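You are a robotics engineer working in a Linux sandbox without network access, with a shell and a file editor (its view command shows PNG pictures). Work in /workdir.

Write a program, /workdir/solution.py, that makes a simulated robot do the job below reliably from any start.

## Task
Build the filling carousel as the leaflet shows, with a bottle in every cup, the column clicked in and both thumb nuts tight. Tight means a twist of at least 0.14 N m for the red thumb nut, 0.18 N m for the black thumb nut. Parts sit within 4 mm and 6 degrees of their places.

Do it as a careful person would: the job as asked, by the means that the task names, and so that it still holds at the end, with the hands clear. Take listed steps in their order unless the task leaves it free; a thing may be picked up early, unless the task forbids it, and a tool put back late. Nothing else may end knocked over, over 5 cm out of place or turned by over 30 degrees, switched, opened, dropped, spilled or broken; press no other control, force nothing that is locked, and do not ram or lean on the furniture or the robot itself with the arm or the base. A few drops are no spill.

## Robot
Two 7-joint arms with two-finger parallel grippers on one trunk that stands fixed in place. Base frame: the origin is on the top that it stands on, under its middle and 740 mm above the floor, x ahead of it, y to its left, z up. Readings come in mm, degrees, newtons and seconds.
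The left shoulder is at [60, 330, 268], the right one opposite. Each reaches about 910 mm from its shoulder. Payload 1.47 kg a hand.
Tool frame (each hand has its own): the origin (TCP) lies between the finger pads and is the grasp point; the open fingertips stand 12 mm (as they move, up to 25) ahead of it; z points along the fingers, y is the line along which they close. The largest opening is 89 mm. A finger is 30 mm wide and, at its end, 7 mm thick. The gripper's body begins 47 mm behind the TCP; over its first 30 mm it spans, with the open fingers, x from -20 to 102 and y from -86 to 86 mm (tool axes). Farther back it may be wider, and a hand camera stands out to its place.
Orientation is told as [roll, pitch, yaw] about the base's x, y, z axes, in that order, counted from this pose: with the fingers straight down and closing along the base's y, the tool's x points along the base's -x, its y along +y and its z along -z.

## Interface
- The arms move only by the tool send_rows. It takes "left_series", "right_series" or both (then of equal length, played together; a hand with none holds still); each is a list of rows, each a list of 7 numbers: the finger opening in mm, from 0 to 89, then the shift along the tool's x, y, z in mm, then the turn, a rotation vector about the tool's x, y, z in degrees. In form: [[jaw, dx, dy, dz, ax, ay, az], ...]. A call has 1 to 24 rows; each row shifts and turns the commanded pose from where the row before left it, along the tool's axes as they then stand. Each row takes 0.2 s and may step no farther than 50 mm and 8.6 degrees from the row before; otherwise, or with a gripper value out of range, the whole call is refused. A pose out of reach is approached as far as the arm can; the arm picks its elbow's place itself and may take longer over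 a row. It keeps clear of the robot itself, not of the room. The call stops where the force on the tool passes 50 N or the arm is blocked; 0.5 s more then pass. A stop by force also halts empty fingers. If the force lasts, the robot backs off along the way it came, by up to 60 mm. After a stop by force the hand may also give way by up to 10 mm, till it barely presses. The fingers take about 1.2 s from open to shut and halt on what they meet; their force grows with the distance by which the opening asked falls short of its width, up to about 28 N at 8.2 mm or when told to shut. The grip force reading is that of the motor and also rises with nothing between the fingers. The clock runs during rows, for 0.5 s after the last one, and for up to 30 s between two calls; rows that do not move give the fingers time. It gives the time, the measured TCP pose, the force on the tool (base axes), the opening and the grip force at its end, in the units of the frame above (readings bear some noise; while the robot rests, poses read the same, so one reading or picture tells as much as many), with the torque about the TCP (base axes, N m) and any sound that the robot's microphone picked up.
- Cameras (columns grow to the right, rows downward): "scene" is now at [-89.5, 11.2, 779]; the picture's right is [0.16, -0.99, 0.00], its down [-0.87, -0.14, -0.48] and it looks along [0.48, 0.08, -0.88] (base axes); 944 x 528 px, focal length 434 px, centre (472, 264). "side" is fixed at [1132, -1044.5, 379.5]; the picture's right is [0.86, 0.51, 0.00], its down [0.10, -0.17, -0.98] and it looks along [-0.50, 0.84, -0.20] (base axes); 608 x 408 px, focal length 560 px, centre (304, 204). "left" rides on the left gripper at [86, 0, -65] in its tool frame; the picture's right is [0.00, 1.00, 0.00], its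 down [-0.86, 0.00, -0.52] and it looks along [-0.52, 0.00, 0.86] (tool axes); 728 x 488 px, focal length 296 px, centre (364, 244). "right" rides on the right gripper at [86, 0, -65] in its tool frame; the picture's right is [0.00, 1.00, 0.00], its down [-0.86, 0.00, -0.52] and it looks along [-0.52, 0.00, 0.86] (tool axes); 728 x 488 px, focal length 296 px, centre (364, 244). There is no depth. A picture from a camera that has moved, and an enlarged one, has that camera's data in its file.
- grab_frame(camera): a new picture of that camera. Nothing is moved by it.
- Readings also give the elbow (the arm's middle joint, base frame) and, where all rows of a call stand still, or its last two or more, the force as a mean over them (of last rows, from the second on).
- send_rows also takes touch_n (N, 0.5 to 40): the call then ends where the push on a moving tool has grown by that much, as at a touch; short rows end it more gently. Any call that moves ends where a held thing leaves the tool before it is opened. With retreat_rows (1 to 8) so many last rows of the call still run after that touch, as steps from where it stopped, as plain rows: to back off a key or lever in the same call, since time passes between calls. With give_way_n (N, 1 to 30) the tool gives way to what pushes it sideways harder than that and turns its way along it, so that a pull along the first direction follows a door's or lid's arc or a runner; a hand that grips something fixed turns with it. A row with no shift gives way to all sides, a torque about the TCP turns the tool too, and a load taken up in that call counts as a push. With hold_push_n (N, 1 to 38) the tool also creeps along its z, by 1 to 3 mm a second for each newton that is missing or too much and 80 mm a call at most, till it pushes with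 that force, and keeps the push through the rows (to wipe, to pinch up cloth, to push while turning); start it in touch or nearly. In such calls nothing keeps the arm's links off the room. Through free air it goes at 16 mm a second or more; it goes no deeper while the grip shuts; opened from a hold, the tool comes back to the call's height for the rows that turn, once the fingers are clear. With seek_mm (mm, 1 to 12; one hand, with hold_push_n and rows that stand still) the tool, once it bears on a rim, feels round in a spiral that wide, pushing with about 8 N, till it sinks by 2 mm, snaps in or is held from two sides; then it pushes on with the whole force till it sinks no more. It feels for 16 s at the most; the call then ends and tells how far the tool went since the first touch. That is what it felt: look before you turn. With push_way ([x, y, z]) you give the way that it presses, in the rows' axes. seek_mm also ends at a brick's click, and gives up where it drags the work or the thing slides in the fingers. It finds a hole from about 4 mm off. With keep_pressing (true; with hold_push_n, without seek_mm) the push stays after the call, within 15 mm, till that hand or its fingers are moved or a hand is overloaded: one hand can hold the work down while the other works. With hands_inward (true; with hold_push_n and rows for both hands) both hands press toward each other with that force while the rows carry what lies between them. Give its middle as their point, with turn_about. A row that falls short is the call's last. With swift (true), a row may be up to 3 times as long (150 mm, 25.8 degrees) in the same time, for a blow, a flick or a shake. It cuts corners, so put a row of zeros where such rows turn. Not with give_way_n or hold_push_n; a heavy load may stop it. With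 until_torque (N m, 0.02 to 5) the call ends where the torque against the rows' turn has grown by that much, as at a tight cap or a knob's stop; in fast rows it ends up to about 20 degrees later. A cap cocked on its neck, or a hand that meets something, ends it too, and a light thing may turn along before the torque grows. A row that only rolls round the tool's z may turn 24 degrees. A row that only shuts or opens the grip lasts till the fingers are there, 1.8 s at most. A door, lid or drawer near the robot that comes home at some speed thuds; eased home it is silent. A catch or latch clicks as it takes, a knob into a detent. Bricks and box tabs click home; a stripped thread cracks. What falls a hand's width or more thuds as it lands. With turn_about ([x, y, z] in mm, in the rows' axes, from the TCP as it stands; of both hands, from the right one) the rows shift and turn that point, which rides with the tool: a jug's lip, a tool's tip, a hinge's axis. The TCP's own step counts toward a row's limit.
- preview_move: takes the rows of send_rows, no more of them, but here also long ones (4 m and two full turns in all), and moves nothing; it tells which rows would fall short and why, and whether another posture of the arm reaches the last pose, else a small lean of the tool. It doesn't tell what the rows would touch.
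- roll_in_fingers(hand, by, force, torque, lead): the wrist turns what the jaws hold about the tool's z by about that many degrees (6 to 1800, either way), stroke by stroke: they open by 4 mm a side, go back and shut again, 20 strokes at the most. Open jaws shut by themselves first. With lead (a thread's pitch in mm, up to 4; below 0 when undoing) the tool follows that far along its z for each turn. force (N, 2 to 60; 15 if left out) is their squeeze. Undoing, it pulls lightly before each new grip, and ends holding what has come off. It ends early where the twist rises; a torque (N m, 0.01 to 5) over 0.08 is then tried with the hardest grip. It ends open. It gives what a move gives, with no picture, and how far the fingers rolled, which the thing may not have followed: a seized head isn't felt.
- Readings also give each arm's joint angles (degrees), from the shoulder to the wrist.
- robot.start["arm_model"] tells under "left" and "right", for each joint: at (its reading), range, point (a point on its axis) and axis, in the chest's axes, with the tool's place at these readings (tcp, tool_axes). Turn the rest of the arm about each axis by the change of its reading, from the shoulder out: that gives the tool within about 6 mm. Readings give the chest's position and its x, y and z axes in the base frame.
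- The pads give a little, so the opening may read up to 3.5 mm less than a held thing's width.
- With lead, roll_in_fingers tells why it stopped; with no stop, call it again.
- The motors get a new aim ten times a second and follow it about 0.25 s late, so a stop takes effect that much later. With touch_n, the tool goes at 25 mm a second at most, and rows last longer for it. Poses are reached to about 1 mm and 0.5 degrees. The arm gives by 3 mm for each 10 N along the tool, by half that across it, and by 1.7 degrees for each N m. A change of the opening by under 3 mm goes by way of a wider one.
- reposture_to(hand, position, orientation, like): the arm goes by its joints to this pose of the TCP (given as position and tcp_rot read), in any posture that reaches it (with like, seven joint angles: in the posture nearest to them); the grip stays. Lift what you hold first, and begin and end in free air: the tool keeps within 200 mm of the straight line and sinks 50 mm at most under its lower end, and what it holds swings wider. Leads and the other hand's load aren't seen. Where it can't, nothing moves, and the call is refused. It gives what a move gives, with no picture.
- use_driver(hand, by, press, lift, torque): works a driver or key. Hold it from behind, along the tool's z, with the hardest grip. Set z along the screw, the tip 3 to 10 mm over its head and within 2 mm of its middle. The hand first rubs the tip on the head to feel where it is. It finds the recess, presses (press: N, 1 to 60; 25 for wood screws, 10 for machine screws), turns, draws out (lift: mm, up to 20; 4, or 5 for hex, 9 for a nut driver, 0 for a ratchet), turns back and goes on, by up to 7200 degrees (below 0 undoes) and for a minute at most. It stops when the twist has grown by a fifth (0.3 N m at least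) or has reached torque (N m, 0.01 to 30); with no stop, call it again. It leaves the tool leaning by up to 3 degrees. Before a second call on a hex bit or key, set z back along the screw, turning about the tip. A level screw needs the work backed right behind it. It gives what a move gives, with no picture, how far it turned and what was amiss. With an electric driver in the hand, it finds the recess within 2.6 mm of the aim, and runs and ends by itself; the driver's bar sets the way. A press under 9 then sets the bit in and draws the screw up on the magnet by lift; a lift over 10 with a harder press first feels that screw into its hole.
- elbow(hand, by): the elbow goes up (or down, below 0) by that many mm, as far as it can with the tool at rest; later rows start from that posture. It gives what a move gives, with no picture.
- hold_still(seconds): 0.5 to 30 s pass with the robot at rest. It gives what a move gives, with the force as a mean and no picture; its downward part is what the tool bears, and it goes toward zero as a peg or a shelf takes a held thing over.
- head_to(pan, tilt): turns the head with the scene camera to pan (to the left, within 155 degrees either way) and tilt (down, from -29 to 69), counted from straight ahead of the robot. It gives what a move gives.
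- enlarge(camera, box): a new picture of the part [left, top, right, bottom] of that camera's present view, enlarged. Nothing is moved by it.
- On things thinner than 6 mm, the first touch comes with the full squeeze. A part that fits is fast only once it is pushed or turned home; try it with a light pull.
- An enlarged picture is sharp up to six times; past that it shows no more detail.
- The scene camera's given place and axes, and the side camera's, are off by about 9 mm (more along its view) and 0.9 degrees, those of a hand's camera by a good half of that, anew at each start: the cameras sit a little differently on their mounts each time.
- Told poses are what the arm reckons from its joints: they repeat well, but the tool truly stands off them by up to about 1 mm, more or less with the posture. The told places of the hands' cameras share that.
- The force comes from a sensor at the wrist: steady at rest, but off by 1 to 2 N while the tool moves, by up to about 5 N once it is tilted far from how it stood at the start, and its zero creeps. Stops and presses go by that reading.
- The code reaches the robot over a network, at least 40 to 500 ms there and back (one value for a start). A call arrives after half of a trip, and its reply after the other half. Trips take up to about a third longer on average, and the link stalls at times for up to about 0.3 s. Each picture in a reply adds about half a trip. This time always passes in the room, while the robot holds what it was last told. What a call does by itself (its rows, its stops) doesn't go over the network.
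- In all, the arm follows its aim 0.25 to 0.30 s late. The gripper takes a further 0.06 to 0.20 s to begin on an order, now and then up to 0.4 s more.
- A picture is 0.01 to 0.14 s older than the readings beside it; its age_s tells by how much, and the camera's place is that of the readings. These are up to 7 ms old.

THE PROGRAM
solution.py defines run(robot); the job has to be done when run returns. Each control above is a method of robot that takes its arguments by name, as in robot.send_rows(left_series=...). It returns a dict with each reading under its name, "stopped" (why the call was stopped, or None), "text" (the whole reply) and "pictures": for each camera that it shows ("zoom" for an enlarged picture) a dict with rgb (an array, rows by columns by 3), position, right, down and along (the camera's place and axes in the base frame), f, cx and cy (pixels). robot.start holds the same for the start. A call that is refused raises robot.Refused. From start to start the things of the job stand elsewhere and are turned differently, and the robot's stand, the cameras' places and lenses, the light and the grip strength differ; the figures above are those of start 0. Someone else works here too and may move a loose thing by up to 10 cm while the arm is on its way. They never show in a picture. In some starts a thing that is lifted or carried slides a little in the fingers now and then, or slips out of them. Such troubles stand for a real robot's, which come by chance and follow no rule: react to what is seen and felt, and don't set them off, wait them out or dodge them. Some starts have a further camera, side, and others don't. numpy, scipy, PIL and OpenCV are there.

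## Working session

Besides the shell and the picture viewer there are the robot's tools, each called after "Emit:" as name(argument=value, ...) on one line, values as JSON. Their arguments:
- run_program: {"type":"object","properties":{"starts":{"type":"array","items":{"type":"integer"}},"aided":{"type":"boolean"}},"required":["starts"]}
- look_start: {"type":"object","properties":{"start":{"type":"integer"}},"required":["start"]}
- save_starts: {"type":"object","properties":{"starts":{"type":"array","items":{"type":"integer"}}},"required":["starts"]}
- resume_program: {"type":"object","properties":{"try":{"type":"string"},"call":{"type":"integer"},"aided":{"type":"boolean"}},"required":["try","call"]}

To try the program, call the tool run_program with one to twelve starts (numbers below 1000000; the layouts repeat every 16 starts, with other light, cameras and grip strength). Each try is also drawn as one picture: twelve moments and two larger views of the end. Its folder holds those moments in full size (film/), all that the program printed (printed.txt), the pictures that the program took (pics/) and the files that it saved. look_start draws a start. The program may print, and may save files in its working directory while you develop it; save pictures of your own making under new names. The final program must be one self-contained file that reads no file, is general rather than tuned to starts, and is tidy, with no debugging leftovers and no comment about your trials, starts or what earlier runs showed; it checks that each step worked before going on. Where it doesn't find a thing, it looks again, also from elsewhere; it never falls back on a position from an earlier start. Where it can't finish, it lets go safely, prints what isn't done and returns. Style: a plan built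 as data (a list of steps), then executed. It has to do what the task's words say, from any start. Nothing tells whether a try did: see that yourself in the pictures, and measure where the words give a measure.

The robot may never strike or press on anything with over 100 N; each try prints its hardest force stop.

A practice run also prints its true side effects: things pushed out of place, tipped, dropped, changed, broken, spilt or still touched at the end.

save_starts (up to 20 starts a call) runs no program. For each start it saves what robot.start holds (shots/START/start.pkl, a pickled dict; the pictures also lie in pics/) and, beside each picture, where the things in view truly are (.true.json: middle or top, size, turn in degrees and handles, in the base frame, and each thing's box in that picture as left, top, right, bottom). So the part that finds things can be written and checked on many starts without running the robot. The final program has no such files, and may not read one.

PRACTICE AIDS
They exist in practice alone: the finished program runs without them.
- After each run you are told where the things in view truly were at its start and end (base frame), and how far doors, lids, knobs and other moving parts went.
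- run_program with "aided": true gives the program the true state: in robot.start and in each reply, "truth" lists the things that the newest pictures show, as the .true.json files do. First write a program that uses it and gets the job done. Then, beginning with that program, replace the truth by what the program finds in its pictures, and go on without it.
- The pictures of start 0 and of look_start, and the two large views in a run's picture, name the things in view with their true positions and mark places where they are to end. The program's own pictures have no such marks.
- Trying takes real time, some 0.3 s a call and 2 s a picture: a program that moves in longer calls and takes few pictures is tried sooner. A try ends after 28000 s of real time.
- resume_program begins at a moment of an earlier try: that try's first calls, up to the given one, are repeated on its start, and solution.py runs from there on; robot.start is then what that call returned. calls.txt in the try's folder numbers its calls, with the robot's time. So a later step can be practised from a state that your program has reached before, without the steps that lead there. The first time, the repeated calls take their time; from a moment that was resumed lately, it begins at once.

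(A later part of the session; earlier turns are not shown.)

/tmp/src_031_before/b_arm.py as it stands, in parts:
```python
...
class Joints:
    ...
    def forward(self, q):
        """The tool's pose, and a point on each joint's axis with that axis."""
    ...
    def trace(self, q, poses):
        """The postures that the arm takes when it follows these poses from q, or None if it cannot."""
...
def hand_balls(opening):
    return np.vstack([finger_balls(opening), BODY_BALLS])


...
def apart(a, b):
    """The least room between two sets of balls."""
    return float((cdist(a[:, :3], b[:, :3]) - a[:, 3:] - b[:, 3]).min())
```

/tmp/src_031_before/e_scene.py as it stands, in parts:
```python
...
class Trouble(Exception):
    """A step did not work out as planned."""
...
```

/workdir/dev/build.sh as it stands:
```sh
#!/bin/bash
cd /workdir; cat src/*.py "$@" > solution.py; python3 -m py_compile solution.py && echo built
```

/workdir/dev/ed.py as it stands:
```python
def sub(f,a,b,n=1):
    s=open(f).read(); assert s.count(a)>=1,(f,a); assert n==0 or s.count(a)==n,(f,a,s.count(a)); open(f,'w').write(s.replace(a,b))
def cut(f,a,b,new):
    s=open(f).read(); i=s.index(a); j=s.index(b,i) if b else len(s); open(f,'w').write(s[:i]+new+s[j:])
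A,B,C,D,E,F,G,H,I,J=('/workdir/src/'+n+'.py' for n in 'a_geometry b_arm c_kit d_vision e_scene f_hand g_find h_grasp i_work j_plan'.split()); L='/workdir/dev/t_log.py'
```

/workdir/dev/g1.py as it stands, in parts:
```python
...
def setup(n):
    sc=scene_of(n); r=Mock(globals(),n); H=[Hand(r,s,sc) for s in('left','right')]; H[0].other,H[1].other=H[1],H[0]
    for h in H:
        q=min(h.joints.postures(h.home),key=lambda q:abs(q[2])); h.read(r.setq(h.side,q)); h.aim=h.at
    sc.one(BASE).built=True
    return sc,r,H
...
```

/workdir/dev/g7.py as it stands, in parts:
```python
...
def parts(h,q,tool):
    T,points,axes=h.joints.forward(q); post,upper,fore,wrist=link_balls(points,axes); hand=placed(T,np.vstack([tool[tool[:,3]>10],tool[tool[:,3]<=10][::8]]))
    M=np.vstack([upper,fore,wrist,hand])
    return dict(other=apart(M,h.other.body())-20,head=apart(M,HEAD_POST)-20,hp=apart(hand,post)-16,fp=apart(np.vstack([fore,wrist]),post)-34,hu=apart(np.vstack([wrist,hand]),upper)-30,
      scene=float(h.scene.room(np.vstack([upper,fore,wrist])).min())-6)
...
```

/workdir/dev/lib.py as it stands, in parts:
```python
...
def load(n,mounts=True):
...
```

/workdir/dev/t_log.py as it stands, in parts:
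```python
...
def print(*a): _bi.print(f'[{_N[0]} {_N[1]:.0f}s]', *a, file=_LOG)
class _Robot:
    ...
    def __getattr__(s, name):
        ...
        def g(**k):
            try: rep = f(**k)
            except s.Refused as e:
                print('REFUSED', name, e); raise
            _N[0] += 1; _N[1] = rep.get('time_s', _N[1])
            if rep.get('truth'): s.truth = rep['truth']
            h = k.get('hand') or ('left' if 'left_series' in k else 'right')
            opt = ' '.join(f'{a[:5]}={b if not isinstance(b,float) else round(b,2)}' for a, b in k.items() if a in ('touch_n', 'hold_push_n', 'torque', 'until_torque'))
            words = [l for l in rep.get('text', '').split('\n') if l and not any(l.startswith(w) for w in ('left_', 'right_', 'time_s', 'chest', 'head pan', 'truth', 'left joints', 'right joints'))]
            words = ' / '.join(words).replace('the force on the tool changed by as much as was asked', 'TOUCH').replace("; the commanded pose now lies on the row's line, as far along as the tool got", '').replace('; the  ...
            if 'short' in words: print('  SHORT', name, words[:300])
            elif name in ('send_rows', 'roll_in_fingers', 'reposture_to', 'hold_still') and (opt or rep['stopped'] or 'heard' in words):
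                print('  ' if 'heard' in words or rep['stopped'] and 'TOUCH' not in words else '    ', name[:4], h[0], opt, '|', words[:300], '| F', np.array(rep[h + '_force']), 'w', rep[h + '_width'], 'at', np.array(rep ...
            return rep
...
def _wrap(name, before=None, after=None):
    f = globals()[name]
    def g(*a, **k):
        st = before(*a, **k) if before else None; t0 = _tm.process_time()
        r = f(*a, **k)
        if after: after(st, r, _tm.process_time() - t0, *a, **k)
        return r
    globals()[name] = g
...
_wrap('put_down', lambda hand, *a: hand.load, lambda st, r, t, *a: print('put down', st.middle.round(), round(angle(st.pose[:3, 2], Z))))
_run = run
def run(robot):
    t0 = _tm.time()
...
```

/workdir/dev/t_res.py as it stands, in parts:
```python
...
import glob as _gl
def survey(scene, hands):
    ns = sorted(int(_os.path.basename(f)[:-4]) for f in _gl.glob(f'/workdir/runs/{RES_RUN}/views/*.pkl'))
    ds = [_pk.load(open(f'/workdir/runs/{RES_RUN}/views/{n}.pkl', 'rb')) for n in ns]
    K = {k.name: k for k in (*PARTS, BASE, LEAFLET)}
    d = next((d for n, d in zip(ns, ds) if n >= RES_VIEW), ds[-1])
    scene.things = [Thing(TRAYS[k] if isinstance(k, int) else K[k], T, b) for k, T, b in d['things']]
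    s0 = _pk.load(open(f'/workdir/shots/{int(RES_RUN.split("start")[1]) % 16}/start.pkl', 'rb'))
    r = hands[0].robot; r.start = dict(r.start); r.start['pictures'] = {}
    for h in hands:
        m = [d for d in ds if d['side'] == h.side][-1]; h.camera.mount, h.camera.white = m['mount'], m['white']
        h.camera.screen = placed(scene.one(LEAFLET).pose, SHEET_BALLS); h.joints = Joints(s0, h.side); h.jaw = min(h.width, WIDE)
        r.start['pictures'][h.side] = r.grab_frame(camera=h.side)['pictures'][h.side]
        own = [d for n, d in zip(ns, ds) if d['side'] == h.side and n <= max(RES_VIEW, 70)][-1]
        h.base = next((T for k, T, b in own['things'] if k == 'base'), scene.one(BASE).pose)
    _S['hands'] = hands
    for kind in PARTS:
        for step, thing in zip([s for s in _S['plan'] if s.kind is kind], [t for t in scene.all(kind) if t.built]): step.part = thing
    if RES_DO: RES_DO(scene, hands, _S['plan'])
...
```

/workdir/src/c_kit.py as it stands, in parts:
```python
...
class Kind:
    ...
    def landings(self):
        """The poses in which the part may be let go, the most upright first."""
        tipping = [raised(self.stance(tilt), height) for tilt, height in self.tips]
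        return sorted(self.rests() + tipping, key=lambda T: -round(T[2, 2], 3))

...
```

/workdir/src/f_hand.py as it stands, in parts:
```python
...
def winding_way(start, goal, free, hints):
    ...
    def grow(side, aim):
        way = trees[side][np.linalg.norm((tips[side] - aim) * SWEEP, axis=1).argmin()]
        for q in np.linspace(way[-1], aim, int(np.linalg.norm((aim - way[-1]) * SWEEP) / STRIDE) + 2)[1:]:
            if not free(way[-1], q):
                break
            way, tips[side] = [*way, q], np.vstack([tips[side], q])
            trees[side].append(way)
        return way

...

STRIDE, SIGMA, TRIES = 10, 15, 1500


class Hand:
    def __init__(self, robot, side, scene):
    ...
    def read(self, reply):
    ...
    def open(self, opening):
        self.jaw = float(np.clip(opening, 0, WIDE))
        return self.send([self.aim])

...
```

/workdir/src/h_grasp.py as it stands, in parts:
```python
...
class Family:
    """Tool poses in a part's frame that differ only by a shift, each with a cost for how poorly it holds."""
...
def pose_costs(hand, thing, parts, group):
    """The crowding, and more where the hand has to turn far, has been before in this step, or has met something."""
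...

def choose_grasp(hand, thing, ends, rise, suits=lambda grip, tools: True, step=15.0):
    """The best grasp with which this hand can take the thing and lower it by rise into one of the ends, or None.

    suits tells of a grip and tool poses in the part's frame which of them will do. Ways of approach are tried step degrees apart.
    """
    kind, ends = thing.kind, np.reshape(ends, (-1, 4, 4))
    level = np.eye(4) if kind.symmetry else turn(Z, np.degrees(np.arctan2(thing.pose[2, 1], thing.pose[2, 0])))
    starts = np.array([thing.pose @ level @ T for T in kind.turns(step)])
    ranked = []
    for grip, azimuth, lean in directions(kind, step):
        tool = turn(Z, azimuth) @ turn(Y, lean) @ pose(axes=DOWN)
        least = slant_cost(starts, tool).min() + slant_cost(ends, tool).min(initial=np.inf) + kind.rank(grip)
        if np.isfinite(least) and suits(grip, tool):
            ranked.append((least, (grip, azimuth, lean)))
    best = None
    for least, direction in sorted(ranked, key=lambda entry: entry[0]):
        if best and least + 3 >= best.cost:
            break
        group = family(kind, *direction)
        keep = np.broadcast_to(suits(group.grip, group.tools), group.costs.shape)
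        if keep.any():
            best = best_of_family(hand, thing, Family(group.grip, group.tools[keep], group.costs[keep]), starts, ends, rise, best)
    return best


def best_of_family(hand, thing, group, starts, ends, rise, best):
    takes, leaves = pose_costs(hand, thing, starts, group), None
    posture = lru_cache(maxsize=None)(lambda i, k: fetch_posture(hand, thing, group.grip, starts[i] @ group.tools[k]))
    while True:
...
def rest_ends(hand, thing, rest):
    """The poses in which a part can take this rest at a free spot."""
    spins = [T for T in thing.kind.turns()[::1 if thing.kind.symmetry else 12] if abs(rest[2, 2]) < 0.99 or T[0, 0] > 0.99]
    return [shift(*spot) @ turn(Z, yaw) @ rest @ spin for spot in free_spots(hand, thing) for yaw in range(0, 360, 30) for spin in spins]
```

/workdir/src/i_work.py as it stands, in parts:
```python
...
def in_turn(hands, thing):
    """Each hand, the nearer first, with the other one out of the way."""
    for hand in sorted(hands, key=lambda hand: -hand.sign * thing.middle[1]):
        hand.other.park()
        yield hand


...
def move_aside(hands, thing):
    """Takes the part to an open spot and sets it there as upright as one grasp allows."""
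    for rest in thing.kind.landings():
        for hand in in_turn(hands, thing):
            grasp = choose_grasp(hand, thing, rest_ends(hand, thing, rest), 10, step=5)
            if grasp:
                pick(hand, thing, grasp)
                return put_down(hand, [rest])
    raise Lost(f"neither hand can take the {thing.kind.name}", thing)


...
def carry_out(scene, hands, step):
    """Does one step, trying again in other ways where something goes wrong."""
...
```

```bash
cd /workdir; cat > /tmp/e.py <<'EOF'
exec(open('/workdir/dev/ed.py').read())
sub(F,'''STRIDE, SIGMA, TRIES = 10, 15, 1500


''','')
sub(F,'/ STRIDE','/ 12'); sub(F,'SIGMA','70'); sub(F,'TRIES','1500')
sub(H,'''suits=lambda grip, tools: True, step=15.0):''','''suits=lambda grip, tools: True, step=15.0, known=None):''')
sub(H,'''Ways of approach are tried step degrees apart.
    """
    kind, ends = thing.kind, np.reshape(ends, (-1, 4, 4))''','''Ways of approach are tried step degrees apart.
    known keeps what was learnt about taking the thing, for calls that differ in their ends alone.
    """
    kind, ends, known = thing.kind, np.reshape(ends, (-1, 4, 4)), {} if known is None else known''')
sub(H,'''            best = best_of_family(hand, thing, Family(group.grip, group.tools[keep], group.costs[keep]), starts, ends, rise, best)
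    return best


def best_of_family(hand, thing, group, starts, ends, rise, best):
    takes, leaves = pose_costs(hand, thing, starts, group), None
''','''            group = Family(group.grip, group.tools[keep], group.costs[keep])
            if (hand, direction) not in known:
                known[hand, direction] = pose_costs(hand, thing, starts, group)
            best = best_of_family(hand, thing, group, starts, known[hand, direction], ends, rise, best)
    return best


def best_of_family(hand, thing, group, starts, takes, ends, rise, best):
    """The cheapest grasp of the group that the arm can do, if it beats the best; starts that it cannot do are struck from takes."""
    leaves = None
''')
sub(I,'''    for rest in thing.kind.landings():
        for hand in in_turn(hands, thing):
            grasp = choose_grasp(hand, thing, rest_ends(hand, thing, rest), 10, step=5)''','''    known = {}
    for rest in thing.kind.landings():
        for hand in in_turn(hands, thing):
            grasp = choose_grasp(hand, thing, rest_ends(hand, thing, rest), 10, step=5, known=known)''')
sub(L,'''            if 'short' in words:''','''            if name == 'reposture_to' and np.abs(np.array(rep[h + '_joint angles']) - k['like']).max() > 4: print('  SWERVE', h, np.array(k['like']).round(), np.array(rep[h + '_joint angles']).round())
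            if 'short' in words:''')
sub(L,'''_run = run
''','''_wrap('winding_way', None, lambda st, r, t, *a: print('   winding', r and len(r), f'{t:.0f}cpu'))
_sd = Hand.send
def _sd2(self, poses, **k):
    qs = None if k else self.joints.trace(self.q, poses)
    r = _sd(self, poses, **k)
    if qs and not r['stopped'] and np.abs(qs[-1] - self.q).max() > 6: print('  DRIFT', self.side, qs[-1].round(), self.q.round())
    return r
Hand.send = _sd2
_run = run
''')
sub('/workdir/dev/t_res.py','''def survey(scene, hands):
''','''def survey(scene, hands):
    RES_RUN, RES_VIEW = RES[min(RES, key=lambda t: abs(t - hands[0].robot.start['time_s']))]
''')
EOF
python /tmp/e.py; sed -n '138,146p' runs/027_start17/calls.txt | cut -c1-150; sed -n '135,142p' runs/030_start25/calls.txt | cut -c1-150; ls runs/027_start17/views | sort -n | awk -F. '$1>135 && $1<200' | tr '\n' ' '; ls runs/030_start25/views | sort -n | awk -F. '$1>135 && $1<230' | tr '\n' ' '
```

```text
138 215.3 s reposture_to
139 215.4 s enlarge
140 217.3 s reposture_to
141 217.4 s enlarge
142 219.1 s reposture_to
143 219.3 s enlarge
144 249.7 s reposture_to
145 252.1 s reposture_to
146 267.0 s send_rows
135 230.6 s enlarge
136 232.5 s reposture_to
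137 232.8 s enlarge
138 235.0 s reposture_to
139 235.2 s enlarge
140 239.1 s reposture_to
141 241.9 s reposture_to
142 252.0 s send_rows
137.pkl 137.png 139.pkl 139.png 141.pkl 141.png 143.pkl 143.png 155.pkl 155.png 156.pkl 156.png 158.pkl 158.png 159.pkl 159.png 161.pkl 161.png 162.pkl 162.png 164.pkl 164.png 165.pkl 165.png 167.pkl 167.png 169.pkl 169.png 171.pkl 171.png 190.pkl 190.png 191.pkl 191.png 193.pkl 193.png 194.pkl 194.png 196.pkl 196.png 197.pkl 197.png 199.pkl 199.png 137.pkl 137.png 139.pkl 139.png 206.pkl 206.png 207.pkl 207.png 209.pkl 209.png 210.pkl 210.png 212.pkl 212.png 213.pkl 213.png 215.pkl 215.png 216.pkl 216.png 218.pkl 218.png 220.pkl 220.png 
```

```bash
cd /workdir; cat > /tmp/cfg.py <<'EOF'

RES = {219: ('027_start17', 116), 235: ('030_start25', 115)}
def RES_DO(scene, hands, plan):
    carry_out(scene, hands, next(s for s in plan if not s.part)); raise Trouble('done')
EOF
dev/build.sh dev/t_log.py /tmp/cfg.py dev/t_res.py
```

```text
built
```

Emit:
resume_program(try="027_start17", call=143)

```text
start 17: the program ran to its end; ended at 658 s after 128 calls; force stops 0; side effects: none; picture: runs/031_start17/film.png
truly, at the start (base frame, mm): carousel base middle [386.0, -39.0, 30.0], turned 94.0 degrees; thrust ring middle [389.0, -453.0, 16.0], turned 93.0 degrees; turntable middle [530.0, -422.0, 27.0], turned -75.0 degrees; index pin middle [562.0, -119.0, 22.0], turned -40.0 degrees; ruled bottle middle [390.0, 169.0, 44.0], turned -79.0 degrees; ruled bottle middle [294.0, 252.0, 44.0], turned 4.0 degrees; ruled bottle middle [488.0, 422.0, 40.0], turned 10.0 degrees; ruled bottle middle [606.0, 190.0, 40.0], turned 98.0 degrees; ruled bottle middle [328.0, 125.0, 44.0], turned 16.0 degrees; ruled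 bottle middle [135.0, 228.0, 40.0], turned -13.0 degrees; spacer tube middle [572.0, -60.0, 35.0], turned -96.0 degrees; funnel arm middle [540.0, 206.0, 27.0], turned 90.0 degrees; collar funnel middle [548.0, 294.0, 33.0], turned -82.0 degrees; strainer middle [374.0, 370.0, 9.0], turned -67.0 degrees; dust lid middle [469.0, 280.0, 17.0], turned -20.0 degrees; square column middle [314.0, -377.0, 22.0], turned -7.0 degrees
truly, at the end (base frame, mm): carousel base middle [386.0, -39.0, 30.0], turned 94.0 degrees; thrust ring middle [388.0, -71.0, 17.0], turned 93.0 degrees; turntable middle [388.0, -71.0, 34.0], turned -147.0 degrees; index pin middle [562.0, -119.0, 22.0], turned -40.0 degrees; ruled bottle middle [390.0, 169.0, 44.0], turned -79.0 degrees; ruled bottle middle [294.0, 252.0, 44.0], turned 4.0 degrees; ruled bottle middle [488.0, 422.0, 40.0], turned 10.0 degrees; ruled bottle middle [606.0, 190.0, 40.0], turned 98.0 degrees; ruled bottle middle [328.0, 125.0, 44.0], turned 16.0 degrees; ruled bottle middle [135.0, 228.0, 40.0], turned -13.0 degrees; spacer tube middle [572.0, -60.0, 35.0], turned -96.0 degrees; funnel arm middle [540.0, 206.0, 27.0], turned 90.0 degrees; collar funnel middle [548.0, 294.0, 33.0], turned -82.0 degrees; strainer middle [374.0, 370.0, 9.0], turned -67.0 degrees; dust lid middle [469.0, 280.0, 17.0], turned -20.0 degrees; square column middle [314.0, -377.0, 22.0], turned -59.0 degrees
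calls 128 sim 658 cpu 303 real 577 MB 389
```

Emit:
resume_program(try="030_start25", call=139)

```text
start 25: the program ran to its end; ended at 1388 s after 407 calls; force stops 0; side effects: none; picture: runs/032_start25/film.png
truly, at the start (base frame, mm): carousel base middle [412.0, -13.0, 30.0], turned 179.0 degrees; thrust ring middle [370.0, -327.0, 16.0], turned 90.0 degrees; turntable middle [491.0, -356.0, 27.0], turned 173.0 degrees; index pin middle [590.0, -226.0, 22.0], turned -160.0 degrees; ruled bottle middle [468.0, 369.0, 44.0], turned 123.0 degrees; ruled bottle middle [395.0, 267.0, 44.0], turned 133.0 degrees; ruled bottle middle [450.0, 137.0, 40.0], turned 180.0 degrees; ruled bottle middle [581.0, 79.0, 40.0], turned 165.0 degrees; ruled bottle middle [548.0, 393.0, 44.0], turned -21.0 degrees; ruled bottle middle [483.0, 283.0, 44.0], turned 115.0 degrees; spacer tube middle [519.0, 161.0, 35.0], turned -112.0 degrees; funnel arm middle [376.0, 411.0, 24.0], turned 123.0 degrees; collar funnel middle [271.0, 523.0, 29.0], turned 134.0 degrees; strainer middle [611.0, 282.0, 9.0], turned -153.0 degrees; dust lid middle [491.0, 505.0, 13.0], turned -135.0 degrees; square column middle [300.0, -247.0, 22.0], turned 62.0 degrees
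truly, at the end (base frame, mm): carousel base middle [412.0, -13.0, 30.0], turned 179.0 degrees; thrust ring middle [445.0, -13.0, 17.0], turned 87.0 degrees; turntable middle [445.0, -13.0, 34.0], turned 179.0 degrees; index pin middle [597.0, -227.0, 22.0], turned -157.0 degrees; ruled bottle middle [468.0, 369.0, 44.0], turned 123.0 degrees; ruled bottle middle [395.0, 267.0, 44.0], turned 133.0 degrees; ruled bottle middle [450.0, 137.0, 40.0], turned 180.0 degrees; ruled bottle middle [581.0, 79.0, 40.0], turned 165.0 degrees; ruled bottle middle [548.0, 393.0, 44.0], turned -21.0 degrees; ruled bottle middle [483.0, 283.0, 44.0], turned 115.0 degrees; spacer tube middle [519.0, 161.0, 35.0], turned -112.0 degrees; funnel arm middle [376.0, 411.0, 24.0], turned 123.0 degrees; collar funnel middle [271.0, 523.0, 29.0], turned 134.0 degrees; strainer middle [611.0, 282.0, 9.0], turned -153.0 degrees; dust lid middle [491.0, 505.0, 13.0], turned -135.0 degrees; square column middle [306.0, -246.0, 22.0], turned -61.0 degrees
calls 407 sim 1388 cpu 515 real 1416 MB 316
```

```bash
cd /workdir; cut -c1-260 runs/031_start17/log.txt | head -70
```

```text
[2 0s] == red thumb nut [ 199. -333.    8.] t0 right None 0cpu
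[4 226s] == red thumb nut [ 199. -333.    8.] t0 left None 1cpu
[6 236s]   SHORT preview_move right hand would fall short: row 1 (row 1: the arm would meet the robot's body; short by 7.0 mm and 1.0 degrees; no clear posture reaches the last pose from here; it does with the tool turned by [-14.0, 5.0, 4.0] degrees about the
[7 236s]   SHORT preview_move right hand would fall short: row 1 (row 1: the arm would meet the robot's body; short by 5.0 mm and 1.0 degrees; no clear posture reaches the last pose from here; it does with the tool turned by [-14.0, 4.0, 4.0] degrees about the
[10 236s]   SHORT preview_move right hand would fall short: row 1 (row 1: the arm would meet the robot's body; short by 7.0 mm and 1.0 degrees; no clear posture reaches the last pose from here; it does with the tool turned by [-14.0, 5.0, 4.0] degrees about th
[10 236s] == red thumb nut [ 199. -333.    8.] t0 right cost 6.3 w27.3 slant 15 tip [-3.9  1.   7. ] 27cpu
[14 263s] red thumb nut: the red thumb nut is not where it was
[28 284s]   SWERVE right [ 39. -49. -29. 144. -22.  82. 113.] [ 35. -48. -26. 145. -19.  81. 110.]
[35 292s]   SWERVE right [ 61. -81. -41. 148. -42. 105.  70.] [ 56. -78. -40. 149. -40. 102.  66.]
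[36 292s] stock 28cpu gone [] new [('red thumb nut', [115.0, -302.0, 8.0], 0)] missing ['bottle']
[36 292s] == red thumb nut [ 115. -302.    8.] t0 right None 0cpu
[38 325s] == red thumb nut [ 115. -302.    8.] t0 left None 0cpu
[38 325s] == red thumb nut [ 115. -302.    8.] t0 right None 3cpu
[38 325s] == red thumb nut [ 115. -302.    8.] t0 left None 2cpu
[38 325s] == red thumb nut [ 115. -302.    8.] t0 right None 0cpu
[38 325s] == red thumb nut [ 115. -302.    8.] t0 left None 0cpu
[38 325s] == red thumb nut [ 115. -302.    8.] t0 right None 0cpu
[38 325s] == red thumb nut [ 115. -302.    8.] t0 left None 0cpu
[38 325s] == red thumb nut [ 115. -302.    8.] t0 right None 0cpu
[38 325s] == red thumb nut [ 115. -302.    8.] t0 left None 0cpu
[38 325s] == red thumb nut [ 115. -302.    8.] t0 right None 0cpu
[38 325s] == red thumb nut [ 115. -302.    8.] t0 left None 0cpu
[38 325s] == red thumb nut [ 115. -302.    8.] t0 right None 0cpu
[38 325s] == red thumb nut [ 115. -302.    8.] t0 left None 0cpu
[38 325s] == red thumb nut [ 115. -302.    8.] t0 right None 0cpu
[38 325s] == red thumb nut [ 115. -302.    8.] t0 left None 0cpu
[38 325s] red thumb nut: neither hand can take the red thumb nut
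[55 358s] stock 36cpu gone [] new [('red thumb nut', [115.0, -302.0, 8.0], 0)] missing ['bottle']
[55 358s] == red thumb nut [ 115. -302.    8.] t0 right None 0cpu
[56 392s] == red thumb nut [ 115. -302.    8.] t0 left None 0cpu
[56 392s] == red thumb nut [ 115. -302.    8.] t0 right None 2cpu
[56 392s] == red thumb nut [ 115. -302.    8.] t0 left None 2cpu
[56 392s] == red thumb nut [ 115. -302.    8.] t0 right None 0cpu
[56 392s] == red thumb nut [ 115. -302.    8.] t0 left None 0cpu
[56 392s] == red thumb nut [ 115. -302.    8.] t0 right None 0cpu
[56 392s] == red thumb nut [ 115. -302.    8.] t0 left None 0cpu
[56 392s] == red thumb nut [ 115. -302.    8.] t0 right None 0cpu
[56 392s] == red thumb nut [ 115. -302.    8.] t0 left None 0cpu
[56 392s] == red thumb nut [ 115. -302.    8.] t0 right None 0cpu
[56 392s] == red thumb nut [ 115. -302.    8.] t0 left None 0cpu
[56 392s] == red thumb nut [ 115. -302.    8.] t0 right None 0cpu
[56 392s] == red thumb nut [ 115. -302.    8.] t0 left None 0cpu
[56 392s] == red thumb nut [ 115. -302.    8.] t0 right None 0cpu
[56 392s] == red thumb nut [ 115. -302.    8.] t0 left None 0cpu
[56 392s] red thumb nut: neither hand can take the red thumb nut
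[73 424s] stock 34cpu gone [] new [('red thumb nut', [115.0, -302.0, 8.0], 0)] missing ['bottle']
[73 424s] == red thumb nut [ 115. -302.    8.] t0 right None 0cpu
[74 458s] == red thumb nut [ 115. -302.    8.] t0 left None 0cpu
[74 458s] == red thumb nut [ 115. -302.    8.] t0 right None 2cpu
[74 458s] == red thumb nut [ 115. -302.    8.] t0 left None 2cpu
[74 458s] == red thumb nut [ 115. -302.    8.] t0 right None 0cpu
[74 458s] == red thumb nut [ 115. -302.    8.] t0 left None 0cpu
[74 458s] == red thumb nut [ 115. -302.    8.] t0 right None 0cpu
[74 458s] == red thumb nut [ 115. -302.    8.] t0 left None 0cpu
[74 458s] == red thumb nut [ 115. -302.    8.] t0 right None 0cpu
[74 458s] == red thumb nut [ 115. -302.    8.] t0 left None 0cpu
[74 458s] == red thumb nut [ 115. -302.    8.] t0 right None 0cpu
[74 458s] == red thumb nut [ 115. -302.    8.] t0 left None 0cpu
[74 458s] == red thumb nut [ 115. -302.    8.] t0 right None 0cpu
[74 458s] == red thumb nut [ 115. -302.    8.] t0 left None 0cpu
[74 458s] == red thumb nut [ 115. -302.    8.] t0 right None 0cpu
[74 458s] == red thumb nut [ 115. -302.    8.] t0 left None 0cpu
[74 458s] red thumb nut: neither hand can take the red thumb nut
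[91 491s] stock 31cpu gone [] new [('red thumb nut', [115.0, -302.0, 8.0], 0)] missing ['bottle']
[91 491s] == red thumb nut [ 115. -302.    8.] t0 right None 0cpu
[92 524s] == red thumb nut [ 115. -302.    8.] t0 left None 0cpu
[92 524s] == red thumb nut [ 115. -302.    8.] t0 right None 2cpu
[92 524s] == red thumb nut [ 115. -302.    8.] t0 left None 2cpu
[92 524s] == red thumb nut [ 115. -302.    8.] t0 right None 0cpu
[92 524s] == red thumb nut [ 115. -302.    8.] t0 left None 0cpu
```

```bash
cd /workdir; cut -c1-240 runs/032_start25/log.txt | grep -v "^\[[0-9 s]*\]      " | head -90
```

```text
[2 0s] == red thumb nut [ 186. -229.    8.] t0 right None 0cpu
[17 244s] == red thumb nut [ 186. -229.    8.] t0 left None 5cpu
[17 244s] == red thumb nut [ 186. -229.    8.] t0 right cost 7.0 w27.3 slant 20 tip [-7.1  3.7  8.5] 47cpu
[20 286s] red thumb nut: the red thumb nut is not where it was
[42 315s]   SWERVE right [ 69. -85. -32. 155. -33. 107. 115.] [ 63. -82. -30. 155. -31. 103. 110.]
[43 315s] stock 1cpu gone [] new [('red thumb nut', [89.0, -208.0, 8.0], 0)] missing []
[43 315s] == red thumb nut [  89. -208.    8.] t0 right None 0cpu
[45 322s] == red thumb nut [  89. -208.    8.] t0 left None 0cpu
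[47 337s]   SHORT preview_move right hand would fall short: row 1 (row 1: the arm would meet the robot's body; short by 178.0 mm and 18.0 degrees; another posture of the arm reaches the last pose)
[47 337s]    winding 5 1cpu
[48 337s]   SHORT preview_move right hand would fall short: row 1 (row 1: joint 2, 4 at its end (1 is at the shoulder); short by 240.0 mm and 66.0 degrees; another posture of the arm reaches the last pose)
[48 337s]    winding 6 1cpu
[49 337s]   SHORT preview_move right hand would fall short: row 1 (row 1: joint 2, 4 at its end (1 is at the shoulder); short by 233.0 mm and 75.0 degrees; another posture of the arm reaches the last pose)
[49 337s]    winding 6 2cpu
[50 337s]   SHORT preview_move right hand would fall short: row 1 (row 1: the arm would meet the robot's body; short by 178.0 mm and 18.0 degrees; another posture of the arm reaches the last pose)
[50 337s]    winding 4 1cpu
[51 337s]   SHORT preview_move right hand would fall short: row 1 (row 1: joint 2, 4 at its end (1 is at the shoulder); short by 240.0 mm and 66.0 degrees; another posture of the arm reaches the last pose)
[51 337s]    winding 6 1cpu
[53 362s]   SHORT preview_move right hand would fall short: row 1 (row 1: the arm would meet the robot's body; short by 212.0 mm and 21.0 degrees; another posture of the arm reaches the last pose)
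[53 362s]    winding 5 2cpu
[54 362s]   SHORT preview_move right hand would fall short: row 1 (row 1: joint 2, 4 at its end (1 is at the shoulder); short by 225.0 mm and 71.0 degrees; another posture of the arm reaches the last pose)
[54 362s]    winding 3 2cpu
[54 362s] == red thumb nut [  89. -208.    8.] t0 right cost 9.2 w27.3 slant 30 tip [ 5.7 -5.6 10. ] 43cpu
[55 373s]    winding 3 1cpu
[65 386s]    send r touch=7 | the right forearm leant on something, up to 56 N / hardest press of base, trunk or arm so far: 55 N / stops so far: 1 / row 1 (right hand): the arm was blocked (forearm on something outside) | F [-0.7  0.5  0.9
[67 388s] red thumb nut: the fingers did not reach the red thumb nut
[70 393s]    winding 4 1cpu
[72 398s]   SWERVE right [ 155. -104.  -35.  133.  -57.   96. -165.] [ 138.  -91.  -42.  135.  -44.   81. -175.]
[73 400s]   SWERVE right [ 122.  -81.  -39.  136.  -46.   93. -141.] [ 116.  -76.  -40.  137.  -42.   88. -146.]
[89 419s] stock 1cpu gone [] new [('red thumb nut', [89.0, -209.0, 8.0], 0)] missing []
[89 419s] == red thumb nut [  89. -209.    8.] t0 right None 0cpu
[91 426s] == red thumb nut [  89. -209.    8.] t0 left None 0cpu
[93 441s]   SHORT preview_move right hand would fall short: row 1 (row 1: the arm would meet the robot's body; short by 178.0 mm and 18.0 degrees; another posture of the arm reaches the last pose)
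[93 441s]    winding 4 0cpu
[94 441s]   SHORT preview_move right hand would fall short: row 1 (row 1: joint 2, 4 at its end (1 is at the shoulder); short by 240.0 mm and 66.0 degrees; another posture of the arm reaches the last pose)
[94 441s]    winding 4 0cpu
[95 441s]   SHORT preview_move right hand would fall short: row 1 (row 1: the arm would meet the robot's body; short by 149.0 mm and 49.0 degrees; another posture of the arm reaches the last pose)
[95 441s]    winding 5 4cpu
[96 441s]   SHORT preview_move right hand would fall short: row 1 (row 1: the arm would meet the robot's body; short by 178.0 mm and 18.0 degrees; another posture of the arm reaches the last pose)
[96 441s]    winding 4 1cpu
[97 441s]   SHORT preview_move right hand would fall short: row 1 (row 1: joint 2, 4 at its end (1 is at the shoulder); short by 240.0 mm and 66.0 degrees; another posture of the arm reaches the last pose)
[97 441s]    winding 6 1cpu
[99 466s]   SHORT preview_move right hand would fall short: row 1 (row 1: joint 2, 4 at its end (1 is at the shoulder); short by 225.0 mm and 71.0 degrees; another posture of the arm reaches the last pose)
[99 466s]    winding 5 6cpu
[99 466s] == red thumb nut [  89. -209.    8.] t0 right cost 9.2 w27.3 slant 30 tip [ 5.4 -5.9 10. ] 44cpu
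[100 477s]    winding 4 0cpu
[103 484s]   SWERVE right [127. -54. -14. 167. -13.  69.  60.] [123. -54. -10. 167.  -9.  68.  56.]
[104 486s]   SWERVE right [137. -36. -39. 170. -33.  72.  36.] [132. -34. -35. 170. -31.  70.  34.]
[105 487s]   SWERVE right [149. -37. -51. 170. -39.  74.   4.] [145. -34. -46. 170. -36.  72.   2.]
[111 492s]    send r touch=7 | the right forearm leant on something, up to 55 N / hardest press of base, trunk or arm so far: 55 N / stops so far: 2 / row 1 (right hand): the arm was blocked (forearm on something outside) | F [-0.4  0.5  0.
[113 495s] red thumb nut: the fingers did not reach the red thumb nut
[116 499s]    winding 6 1cpu
[117 502s]   SWERVE right [134. -41. -32. 169. -27.  71.  43.] [130. -40. -28. 169. -25.  70.  41.]
[119 506s]   SWERVE right [111. -62. -16. 163.   8.  61. 121.] [107. -61. -12. 163.  12.  61. 117.]
[137 533s]   SWERVE right [ 69. -69. -16. 158. -15.  90.  63.] [ 65. -68. -14. 158. -13.  90.  60.]
[138 533s] stock 1cpu gone [] new [('red thumb nut', [90.0, -208.0, 8.0], 0)] missing []
[138 533s] == red thumb nut [  90. -208.    8.] t0 right None 0cpu
[140 539s] == red thumb nut [  90. -208.    8.] t0 left None 0cpu
[142 554s]   SHORT preview_move right hand would fall short: row 1 (row 1: the arm would meet the robot's body; short by 176.0 mm and 18.0 degrees; another posture of the arm reaches the last pose)
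[142 554s]    winding 4 2cpu
[143 554s]   SHORT preview_move right hand would fall short: row 1 (row 1: the arm would meet the robot's body; short by 161.0 mm and 53.0 degrees; another posture of the arm reaches the last pose)
[143 554s]    winding 4 3cpu
[144 554s]   SHORT preview_move right hand would fall short: row 1 (row 1: joint 2, 4 at its end (1 is at the shoulder); short by 225.0 mm and 74.0 degrees; another posture of the arm reaches the last pose)
[144 554s]    winding 4 0cpu
[145 554s]   SHORT preview_move right hand would fall short: row 1 (row 1: the arm would meet the robot's body; short by 176.0 mm and 18.0 degrees; another posture of the arm reaches the last pose)
[145 554s]    winding 4 0cpu
[146 554s]   SHORT preview_move right hand would fall short: row 1 (row 1: the arm would meet the robot's body; short by 161.0 mm and 53.0 degrees; another posture of the arm reaches the last pose)
[146 554s]    winding 4 2cpu
[148 582s]   SHORT preview_move right hand would fall short: row 1 (row 1: the arm would meet the robot's body; short by 161.0 mm and 53.0 degrees; another posture of the arm reaches the last pose)
[148 582s]    winding 5 1cpu
[148 582s] == red thumb nut [  90. -208.    8.] t0 right cost 9.4 w27.3 slant 30 tip [ 3.  -7.4 10. ] 41cpu
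[149 587s]    winding 5 0cpu
[160 603s]    send r touch=7 | the right forearm leant on something, up to 55 N / hardest press of base, trunk or arm so far: 55 N / stops so far: 3 / row 1 (right hand): the arm was blocked (forearm on something outside) | F [-0.5  0.4  0.
[162 605s] red thumb nut: the fingers did not reach the red thumb nut
[165 610s]    winding 5 1cpu
[184 638s]   SWERVE right [ 69. -69. -16. 158. -15.  90.  63.] [ 65. -68. -14. 158. -13.  90.  60.]
[185 638s] stock 1cpu gone [] new [('red thumb nut', [90.0, -209.0, 8.0], 0)] missing []
[185 638s] == red thumb nut [  90. -209.    8.] t0 right None 0cpu
[187 645s] == red thumb nut [  90. -209.    8.] t0 left None 0cpu
[189 660s]   SHORT preview_move right hand would fall short: row 1 (row 1: the arm would meet the robot's body; short by 176.0 mm and 17.0 degrees; another posture of the arm reaches the last pose)
[189 660s]    winding 5 1cpu
[190 660s]   SHORT preview_move right hand would fall short: row 1 (row 1: joint 2, 4 at its end (1 is at the shoulder); short by 239.0 mm and 66.0 degrees; another posture of the arm reaches the last pose)
[190 660s]    winding 7 1cpu
[191 660s]   SHORT preview_move right hand would fall short: row 1 (row 1: the arm would meet the robot's body; short by 147.0 mm and 49.0 degrees; another posture of the arm reaches the last pose)
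[191 660s]    winding 5 4cpu
[192 660s]   SHORT preview_move right hand would fall short: row 1 (row 1: the arm would meet the robot's body; short by 176.0 mm and 17.0 degrees; another posture of the arm reaches the last pose)
[192 660s]    winding 4 2cpu
[193 660s]   SHORT preview_move right hand would fall short: row 1 (row 1: joint 2, 4 at its end (1 is at the shoulder); short by 239.0 mm and 66.0 degrees; another posture of the arm reaches the last pose)
[193 660s]    winding 3 1cpu
[195 688s]   SHORT preview_move right hand would fall short: row 1 (row 1: joint 2, 4 at its end (1 is at the shoulder); short by 243.0 mm and 66.0 degrees; another posture of the arm reaches the last pose)
```

```bash
cd /workdir; grep -v "SHORT\|winding\|==" runs/032_start25/log.txt | cut -c1-330 | sed -n '1,200p' | grep -v SWERVE | tail -42; cat > /tmp/q.py <<'EOF'
import sys; sys.argv=['x']
exec(open('/workdir/dev/g7.py').read())
sc,r,H=setup(9); h=H[1]
for n in sorted(int(os.path.basename(f)[:-4]) for f in glob.glob('/workdir/runs/032_start25/views/*.pkl')):
    d=pickle.load(open(f'/workdir/runs/032_start25/views/{n}.pkl','rb'))
    if d['at'][2,3]<100:
        T,P,A=h.joints.forward(d['q']); print(n,d['q'].round(),'tcp',T[:3,3].round(),'elbow',P[3].round(),'wrist',P[4].round(),P[5].round(),{k:round(v) for k,v in parts(h,d['q'],hand_balls(34)).items()})
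EOF
python /tmp/q.py
```

```text
[155 598s]      track [ 0.  -1.9  0.1 -0.   0.  -0.3] 0.86 1.00
[158 600s]      track [ 0.4 -0.2  0.  -0.  -0.  -0.5] 0.87 1.00
[160 603s]    send r touch=7 | the right forearm leant on something, up to 55 N / hardest press of base, trunk or arm so far: 55 N / stops so far: 3 / row 1 (right hand): the arm was blocked (forearm on something outside) | F [-0.5  0.4  0.8] w 34.1 at [  88.2 -197.7   39. ]
[162 605s] red thumb nut: the fingers did not reach the red thumb nut
[185 638s] stock 1cpu gone [] new [('red thumb nut', [90.0, -209.0, 8.0], 0)] missing []
[204 725s]      track [ 0.4 -1.7 -0.1 -0.   0.   1.9] 0.86 1.00
[207 727s]      track [ 0.1  0.3  0.  -0.  -0.   0.4] 0.85 1.00
[209 730s]    send r touch=7 | the right forearm leant on something, up to 53 N / hardest press of base, trunk or arm so far: 55 N / stops so far: 4 / row 1 (right hand): the arm was blocked (forearm on something outside) | F [-0.6  0.6  1. ] w 34.1 at [  84.6 -198.3   38.1]
[211 732s] red thumb nut: the fingers did not reach the red thumb nut
[232 767s] stock 1cpu gone [] new [('red thumb nut', [92.0, -207.0, 8.0], 0)] missing []
[252 847s]      track [-0.2 -0.6 -0.   0.   0.   0. ] 0.79 1.00
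[255 848s]      track [-0.1 -0.  -0.   0.   0.   0. ] 0.76 1.00
[257 852s]    send r touch=7 | the right forearm leant on something, up to 54 N / hardest press of base, trunk or arm so far: 55 N / stops so far: 5 / row 1 (right hand): the arm was blocked (forearm on something outside) | F [-0.7  0.5  0.3] w 34.1 at [  85.6 -194.4   39.3]
[259 854s] red thumb nut: the fingers did not reach the red thumb nut
[283 887s] stock 1cpu gone [] new [('red thumb nut', [92.0, -207.0, 8.0], 0)] missing []
[314 1050s] red thumb nut: the red thumb nut is not where it was
[337 1085s] stock 1cpu gone [] new [('red thumb nut', [92.0, -207.0, 8.0], 0)] missing []
[357 1164s]      track [-0.3 -1.   0.  -0.   0.  -0. ] 0.85 1.00
[360 1166s]      track [ 0.1  0.1 -0.  -0.  -0.   0. ] 0.86 1.00
[362 1170s]      send r touch=7 | the right forearm leant on something, up to 19 N / hardest press of base, trunk or arm so far: 55 N / stops so far: 5 | F [-0.9  0.7  0.7] w 34.3 at [  89.2 -199.5   32.6]
[364 1172s]      send r touch=12 | the right forearm leant on something, up to 5 N / hardest press of base, trunk or arm so far: 55 N / stops so far: 5 | F [-0.7  0.5  0.5] w 28.1 at [  88.2 -197.9   38. ]
[371 1184s]      hold red thumb nut [ 0.5 -0.3  0.4  0.   0.1  0. ] w 28.1  g [-0.6  0.   0.8] 0.80 0.89
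[373 1187s]      send r touch=3 | hardest press of base, trunk or arm so far: 55 N / stops so far: 5 / row 1 (right hand): TOUCH | F [-1.1  0.8  1.3] w 28.1 at [ 384.3 -222.    35.9]
[376 1191s]      track [ 1.  -0.5 -0.  -0.  -0.3  0. ] 0.88 1.00
[376 1191s] put down [ 389. -228.   12.] 0
[379 1196s]      track [ 0.5 -0.1 -0.  -0.  -0.   0. ] 0.90 1.00
[382 1198s]      track [-0.1 -0.   0.  -0.  -0.  -0. ] 0.88 1.00
[384 1202s]      send r touch=7 | hardest press of base, trunk or arm so far: 55 N / stops so far: 5 | F [-0.6  0.3  0.6] w 46.8 at [ 389.1 -227.9   31.3]
[386 1205s]      send r touch=12 | hardest press of base, trunk or arm so far: 55 N / stops so far: 5 | F [-0.8  0.5  0. ] w 28.1 at [ 389.  -227.9   39.4]
[389 1209s]      hold red thumb nut [ 0.3 -0.2  0.3 -0.   0.2 -0. ] w 28.1  g [ 0. -0.  1.] 0.70 0.67
[390 1209s]      base [ 0.3 -0.3 -0. ] onto [ 0.3 -0.3  0.  -0.   0.  -0. ]
[394 1214s]      send r touch=6 | hardest press of base, trunk or arm so far: 55 N / stops so far: 5 / row 1 (right hand): TOUCH | F [-0.8  0.4  1. ] w 28.1 at [444.2 -12.9  84.8]
[394 1214s]      sink 7.3
[395 1264s]      roll r torqu=0.17 | hardest press of base, trunk or arm so far: 55 N / stops so far: 5 / fingers rolled: 720.0 / strokes: 5 | F [-0.7  0.4  0.2] w 42.0 at [444.2 -13.6  82.9]
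[397 1328s]      roll r torqu=0.17 | hardest press of base, trunk or arm so far: 55 N / stops so far: 5 / fingers rolled: 960.0 / strokes: 6 | F [-1.1  0.3  0.3] w 42.0 at [444.2 -12.4  80.4]
[398 1375s]    roll r torqu=0.17 | hardest press of base, trunk or arm so far: 55 N / stops so far: 5 / fingers rolled: 464.0 / strokes: 5 / stopped: the twist at the wrist rose to the torque asked for | F [-1.2  0.3  0.5] w 42.0 at [443.2 -12.9  79. ]
[401 1378s]      send r touch=12 | hardest press of base, trunk or arm so far: 55 N / stops so far: 5 / row 1 (right hand): TOUCH | F [-1.4  0.2  1. ] w 28.1 at [443.3 -12.8  79. ]
[402 1380s]    tighten True [0.24, 0.19]
[405 1382s]      sits red thumb nut [ 0.5  0.4 -0.1 -0.4 -0.6  0.1] 0.72 1.00 
[405 1382s] Giving up: done
[407 1388s] Not done: index pin, bottle, bottle, bottle, bottle, bottle, bottle, column, spacer tube, funnel arm, black thumb nut, funnel, strainer, lid
[407 1388s] END [407, 1387.9]
60 [ 165.  -54.  -67.  168.  -52.   88. -166.] tcp [  73. -192.   64.] elbow [ 289. -342.  457.] wrist [  42. -138.  314.] [  42. -138.  314.] {'other': 257, 'head': 16, 'hp': 21, 'fp': 43, 'hu': 45, 'scene': 16}
63 [ 164.  -54.  -67.  170.  -54.   88. -167.] tcp [  76. -197.   58.] elbow [ 290. -347.  456.] wrist [  43. -146.  309.] [  43. -146.  309.] {'other': 265, 'head': 24, 'hp': 18, 'fp': 34, 'hu': 40, 'scene': 11}
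106 [145. -34. -46. 170. -36.  72.   2.] tcp [  73. -191.   64.] elbow [ 193. -378.  530.] wrist [  37. -147.  316.] [  37. -147.  316.] {'other': 253, 'head': 14, 'hp': 34, 'fp': 40, 'hu': 46, 'scene': 20}
109 [144. -34. -47. 171. -38.  70.   2.] tcp [  76. -194.   58.] elbow [ 189. -377.  532.] wrist [  39. -150.  309.] [  39. -150.  309.] {'other': 257, 'head': 18, 'hp': 32, 'fp': 35, 'hu': 41, 'scene': 13}
155 [ 66. -24.  31. 168.   3.  62. 159.] tcp [  81. -187.   64.] elbow [   4. -390.  554.] wrist [  35. -136.  313.] [  35. -136.  313.] {'other': 218, 'head': 28, 'hp': 16, 'fp': 49, 'hu': 39, 'scene': 4}
158 [ 66. -24.  31. 169.   3.  60. 159.] tcp [  83. -191.   58.] elbow [   4. -388.  555.] wrist [  37. -141.  307.] [  37. -141.  307.] {'other': 224, 'head': 31, 'hp': 12, 'fp': 43, 'hu': 32, 'scene': 5}
204 [ 165.  -55.  -66.  169.  -52.   89. -166.] tcp [  73. -193.   65.] elbow [ 291. -344.  455.] wrist [  41. -141.  315.] [  41. -141.  315.] {'other': 260, 'head': 18, 'hp': 20, 'fp': 40, 'hu': 44, 'scene': 18}
207 [ 164.  -55.  -67.  170.  -54.   88. -168.] tcp [  75. -198.   58.] elbow [ 291. -345.  455.] wrist [  41. -147.  309.] [  41. -147.  309.] {'other': 267, 'head': 25, 'hp': 18, 'fp': 32, 'hu': 38, 'scene': 14}
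252 [144. -34. -46. 170. -36.  71.   1.] tcp [  76. -189.   65.] elbow [ 188. -377.  532.] wrist [  39. -144.  316.] [  39. -144.  316.] {'other': 248, 'head': 12, 'hp': 37, 'fp': 43, 'hu': 49, 'scene': 19}
255 [143. -33. -47. 171. -37.  70.   1.] tcp [  78. -193.   58.] elbow [ 186. -377.  534.] wrist [  42. -148.  310.] [  42. -148.  310.] {'other': 253, 'head': 17, 'hp': 34, 'fp': 37, 'hu': 43, 'scene': 12}
314 [ 42.  31.  55. 126. -81.  47. 114.] tcp [ 74. 192.  64.] elbow [ 160. -180.  505.] wrist [ 47.  76. 293.] [ 47.  76. 293.] {'other': 14, 'head': 18, 'hp': 358, 'fp': 207, 'hu': 183, 'scene': 9}
357 [ 40. -22.  57. 163.   9.  65. 156.] tcp [  84. -180.   63.] elbow [ -32. -350.  550.] wrist [  30. -107.  304.] [  30. -107.  304.] {'other': 194, 'head': 18, 'hp': 30, 'fp': 75, 'hu': 32, 'scene': 5}
360 [ 40. -21.  57. 164.   9.  63. 157.] tcp [  84. -185.   56.] elbow [ -30. -347.  551.] wrist [  32. -112.  298.] [  32. -112.  298.] {'other': 198, 'head': 22, 'hp': 25, 'fp': 70, 'hu': 34, 'scene': 2}
371 [ 36.  -1.  -0. 151. -52.  47. 137.] tcp [ 385. -223.   70.] elbow [  97. -304.  562.] wrist [ 292. -167.  304.] [ 292. -167.  304.] {'other': 313, 'head': 181, 'hp': 206, 'fp': 124, 'hu': 137, 'scene': 34}
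376 [ 38.  -2.   3. 150. -47.  50. 137.] tcp [ 370. -198.   77.] elbow [  93. -302.  562.] wrist [ 279. -142.  311.] [ 279. -142.  311.] {'other': 285, 'head': 181, 'hp': 206, 'fp': 129, 'hu': 142, 'scene': 34}
382 [ 17.  -4.   0. 154.  -0.  30.  84.] tcp [ 389. -228.   59.] elbow [  91. -321.  564.] wrist [ 318. -250.  306.] [ 318. -250.  306.] {'other': 407, 'head': 179, 'hp': 216, 'fp': 113, 'hu': 141, 'scene': 34}
```

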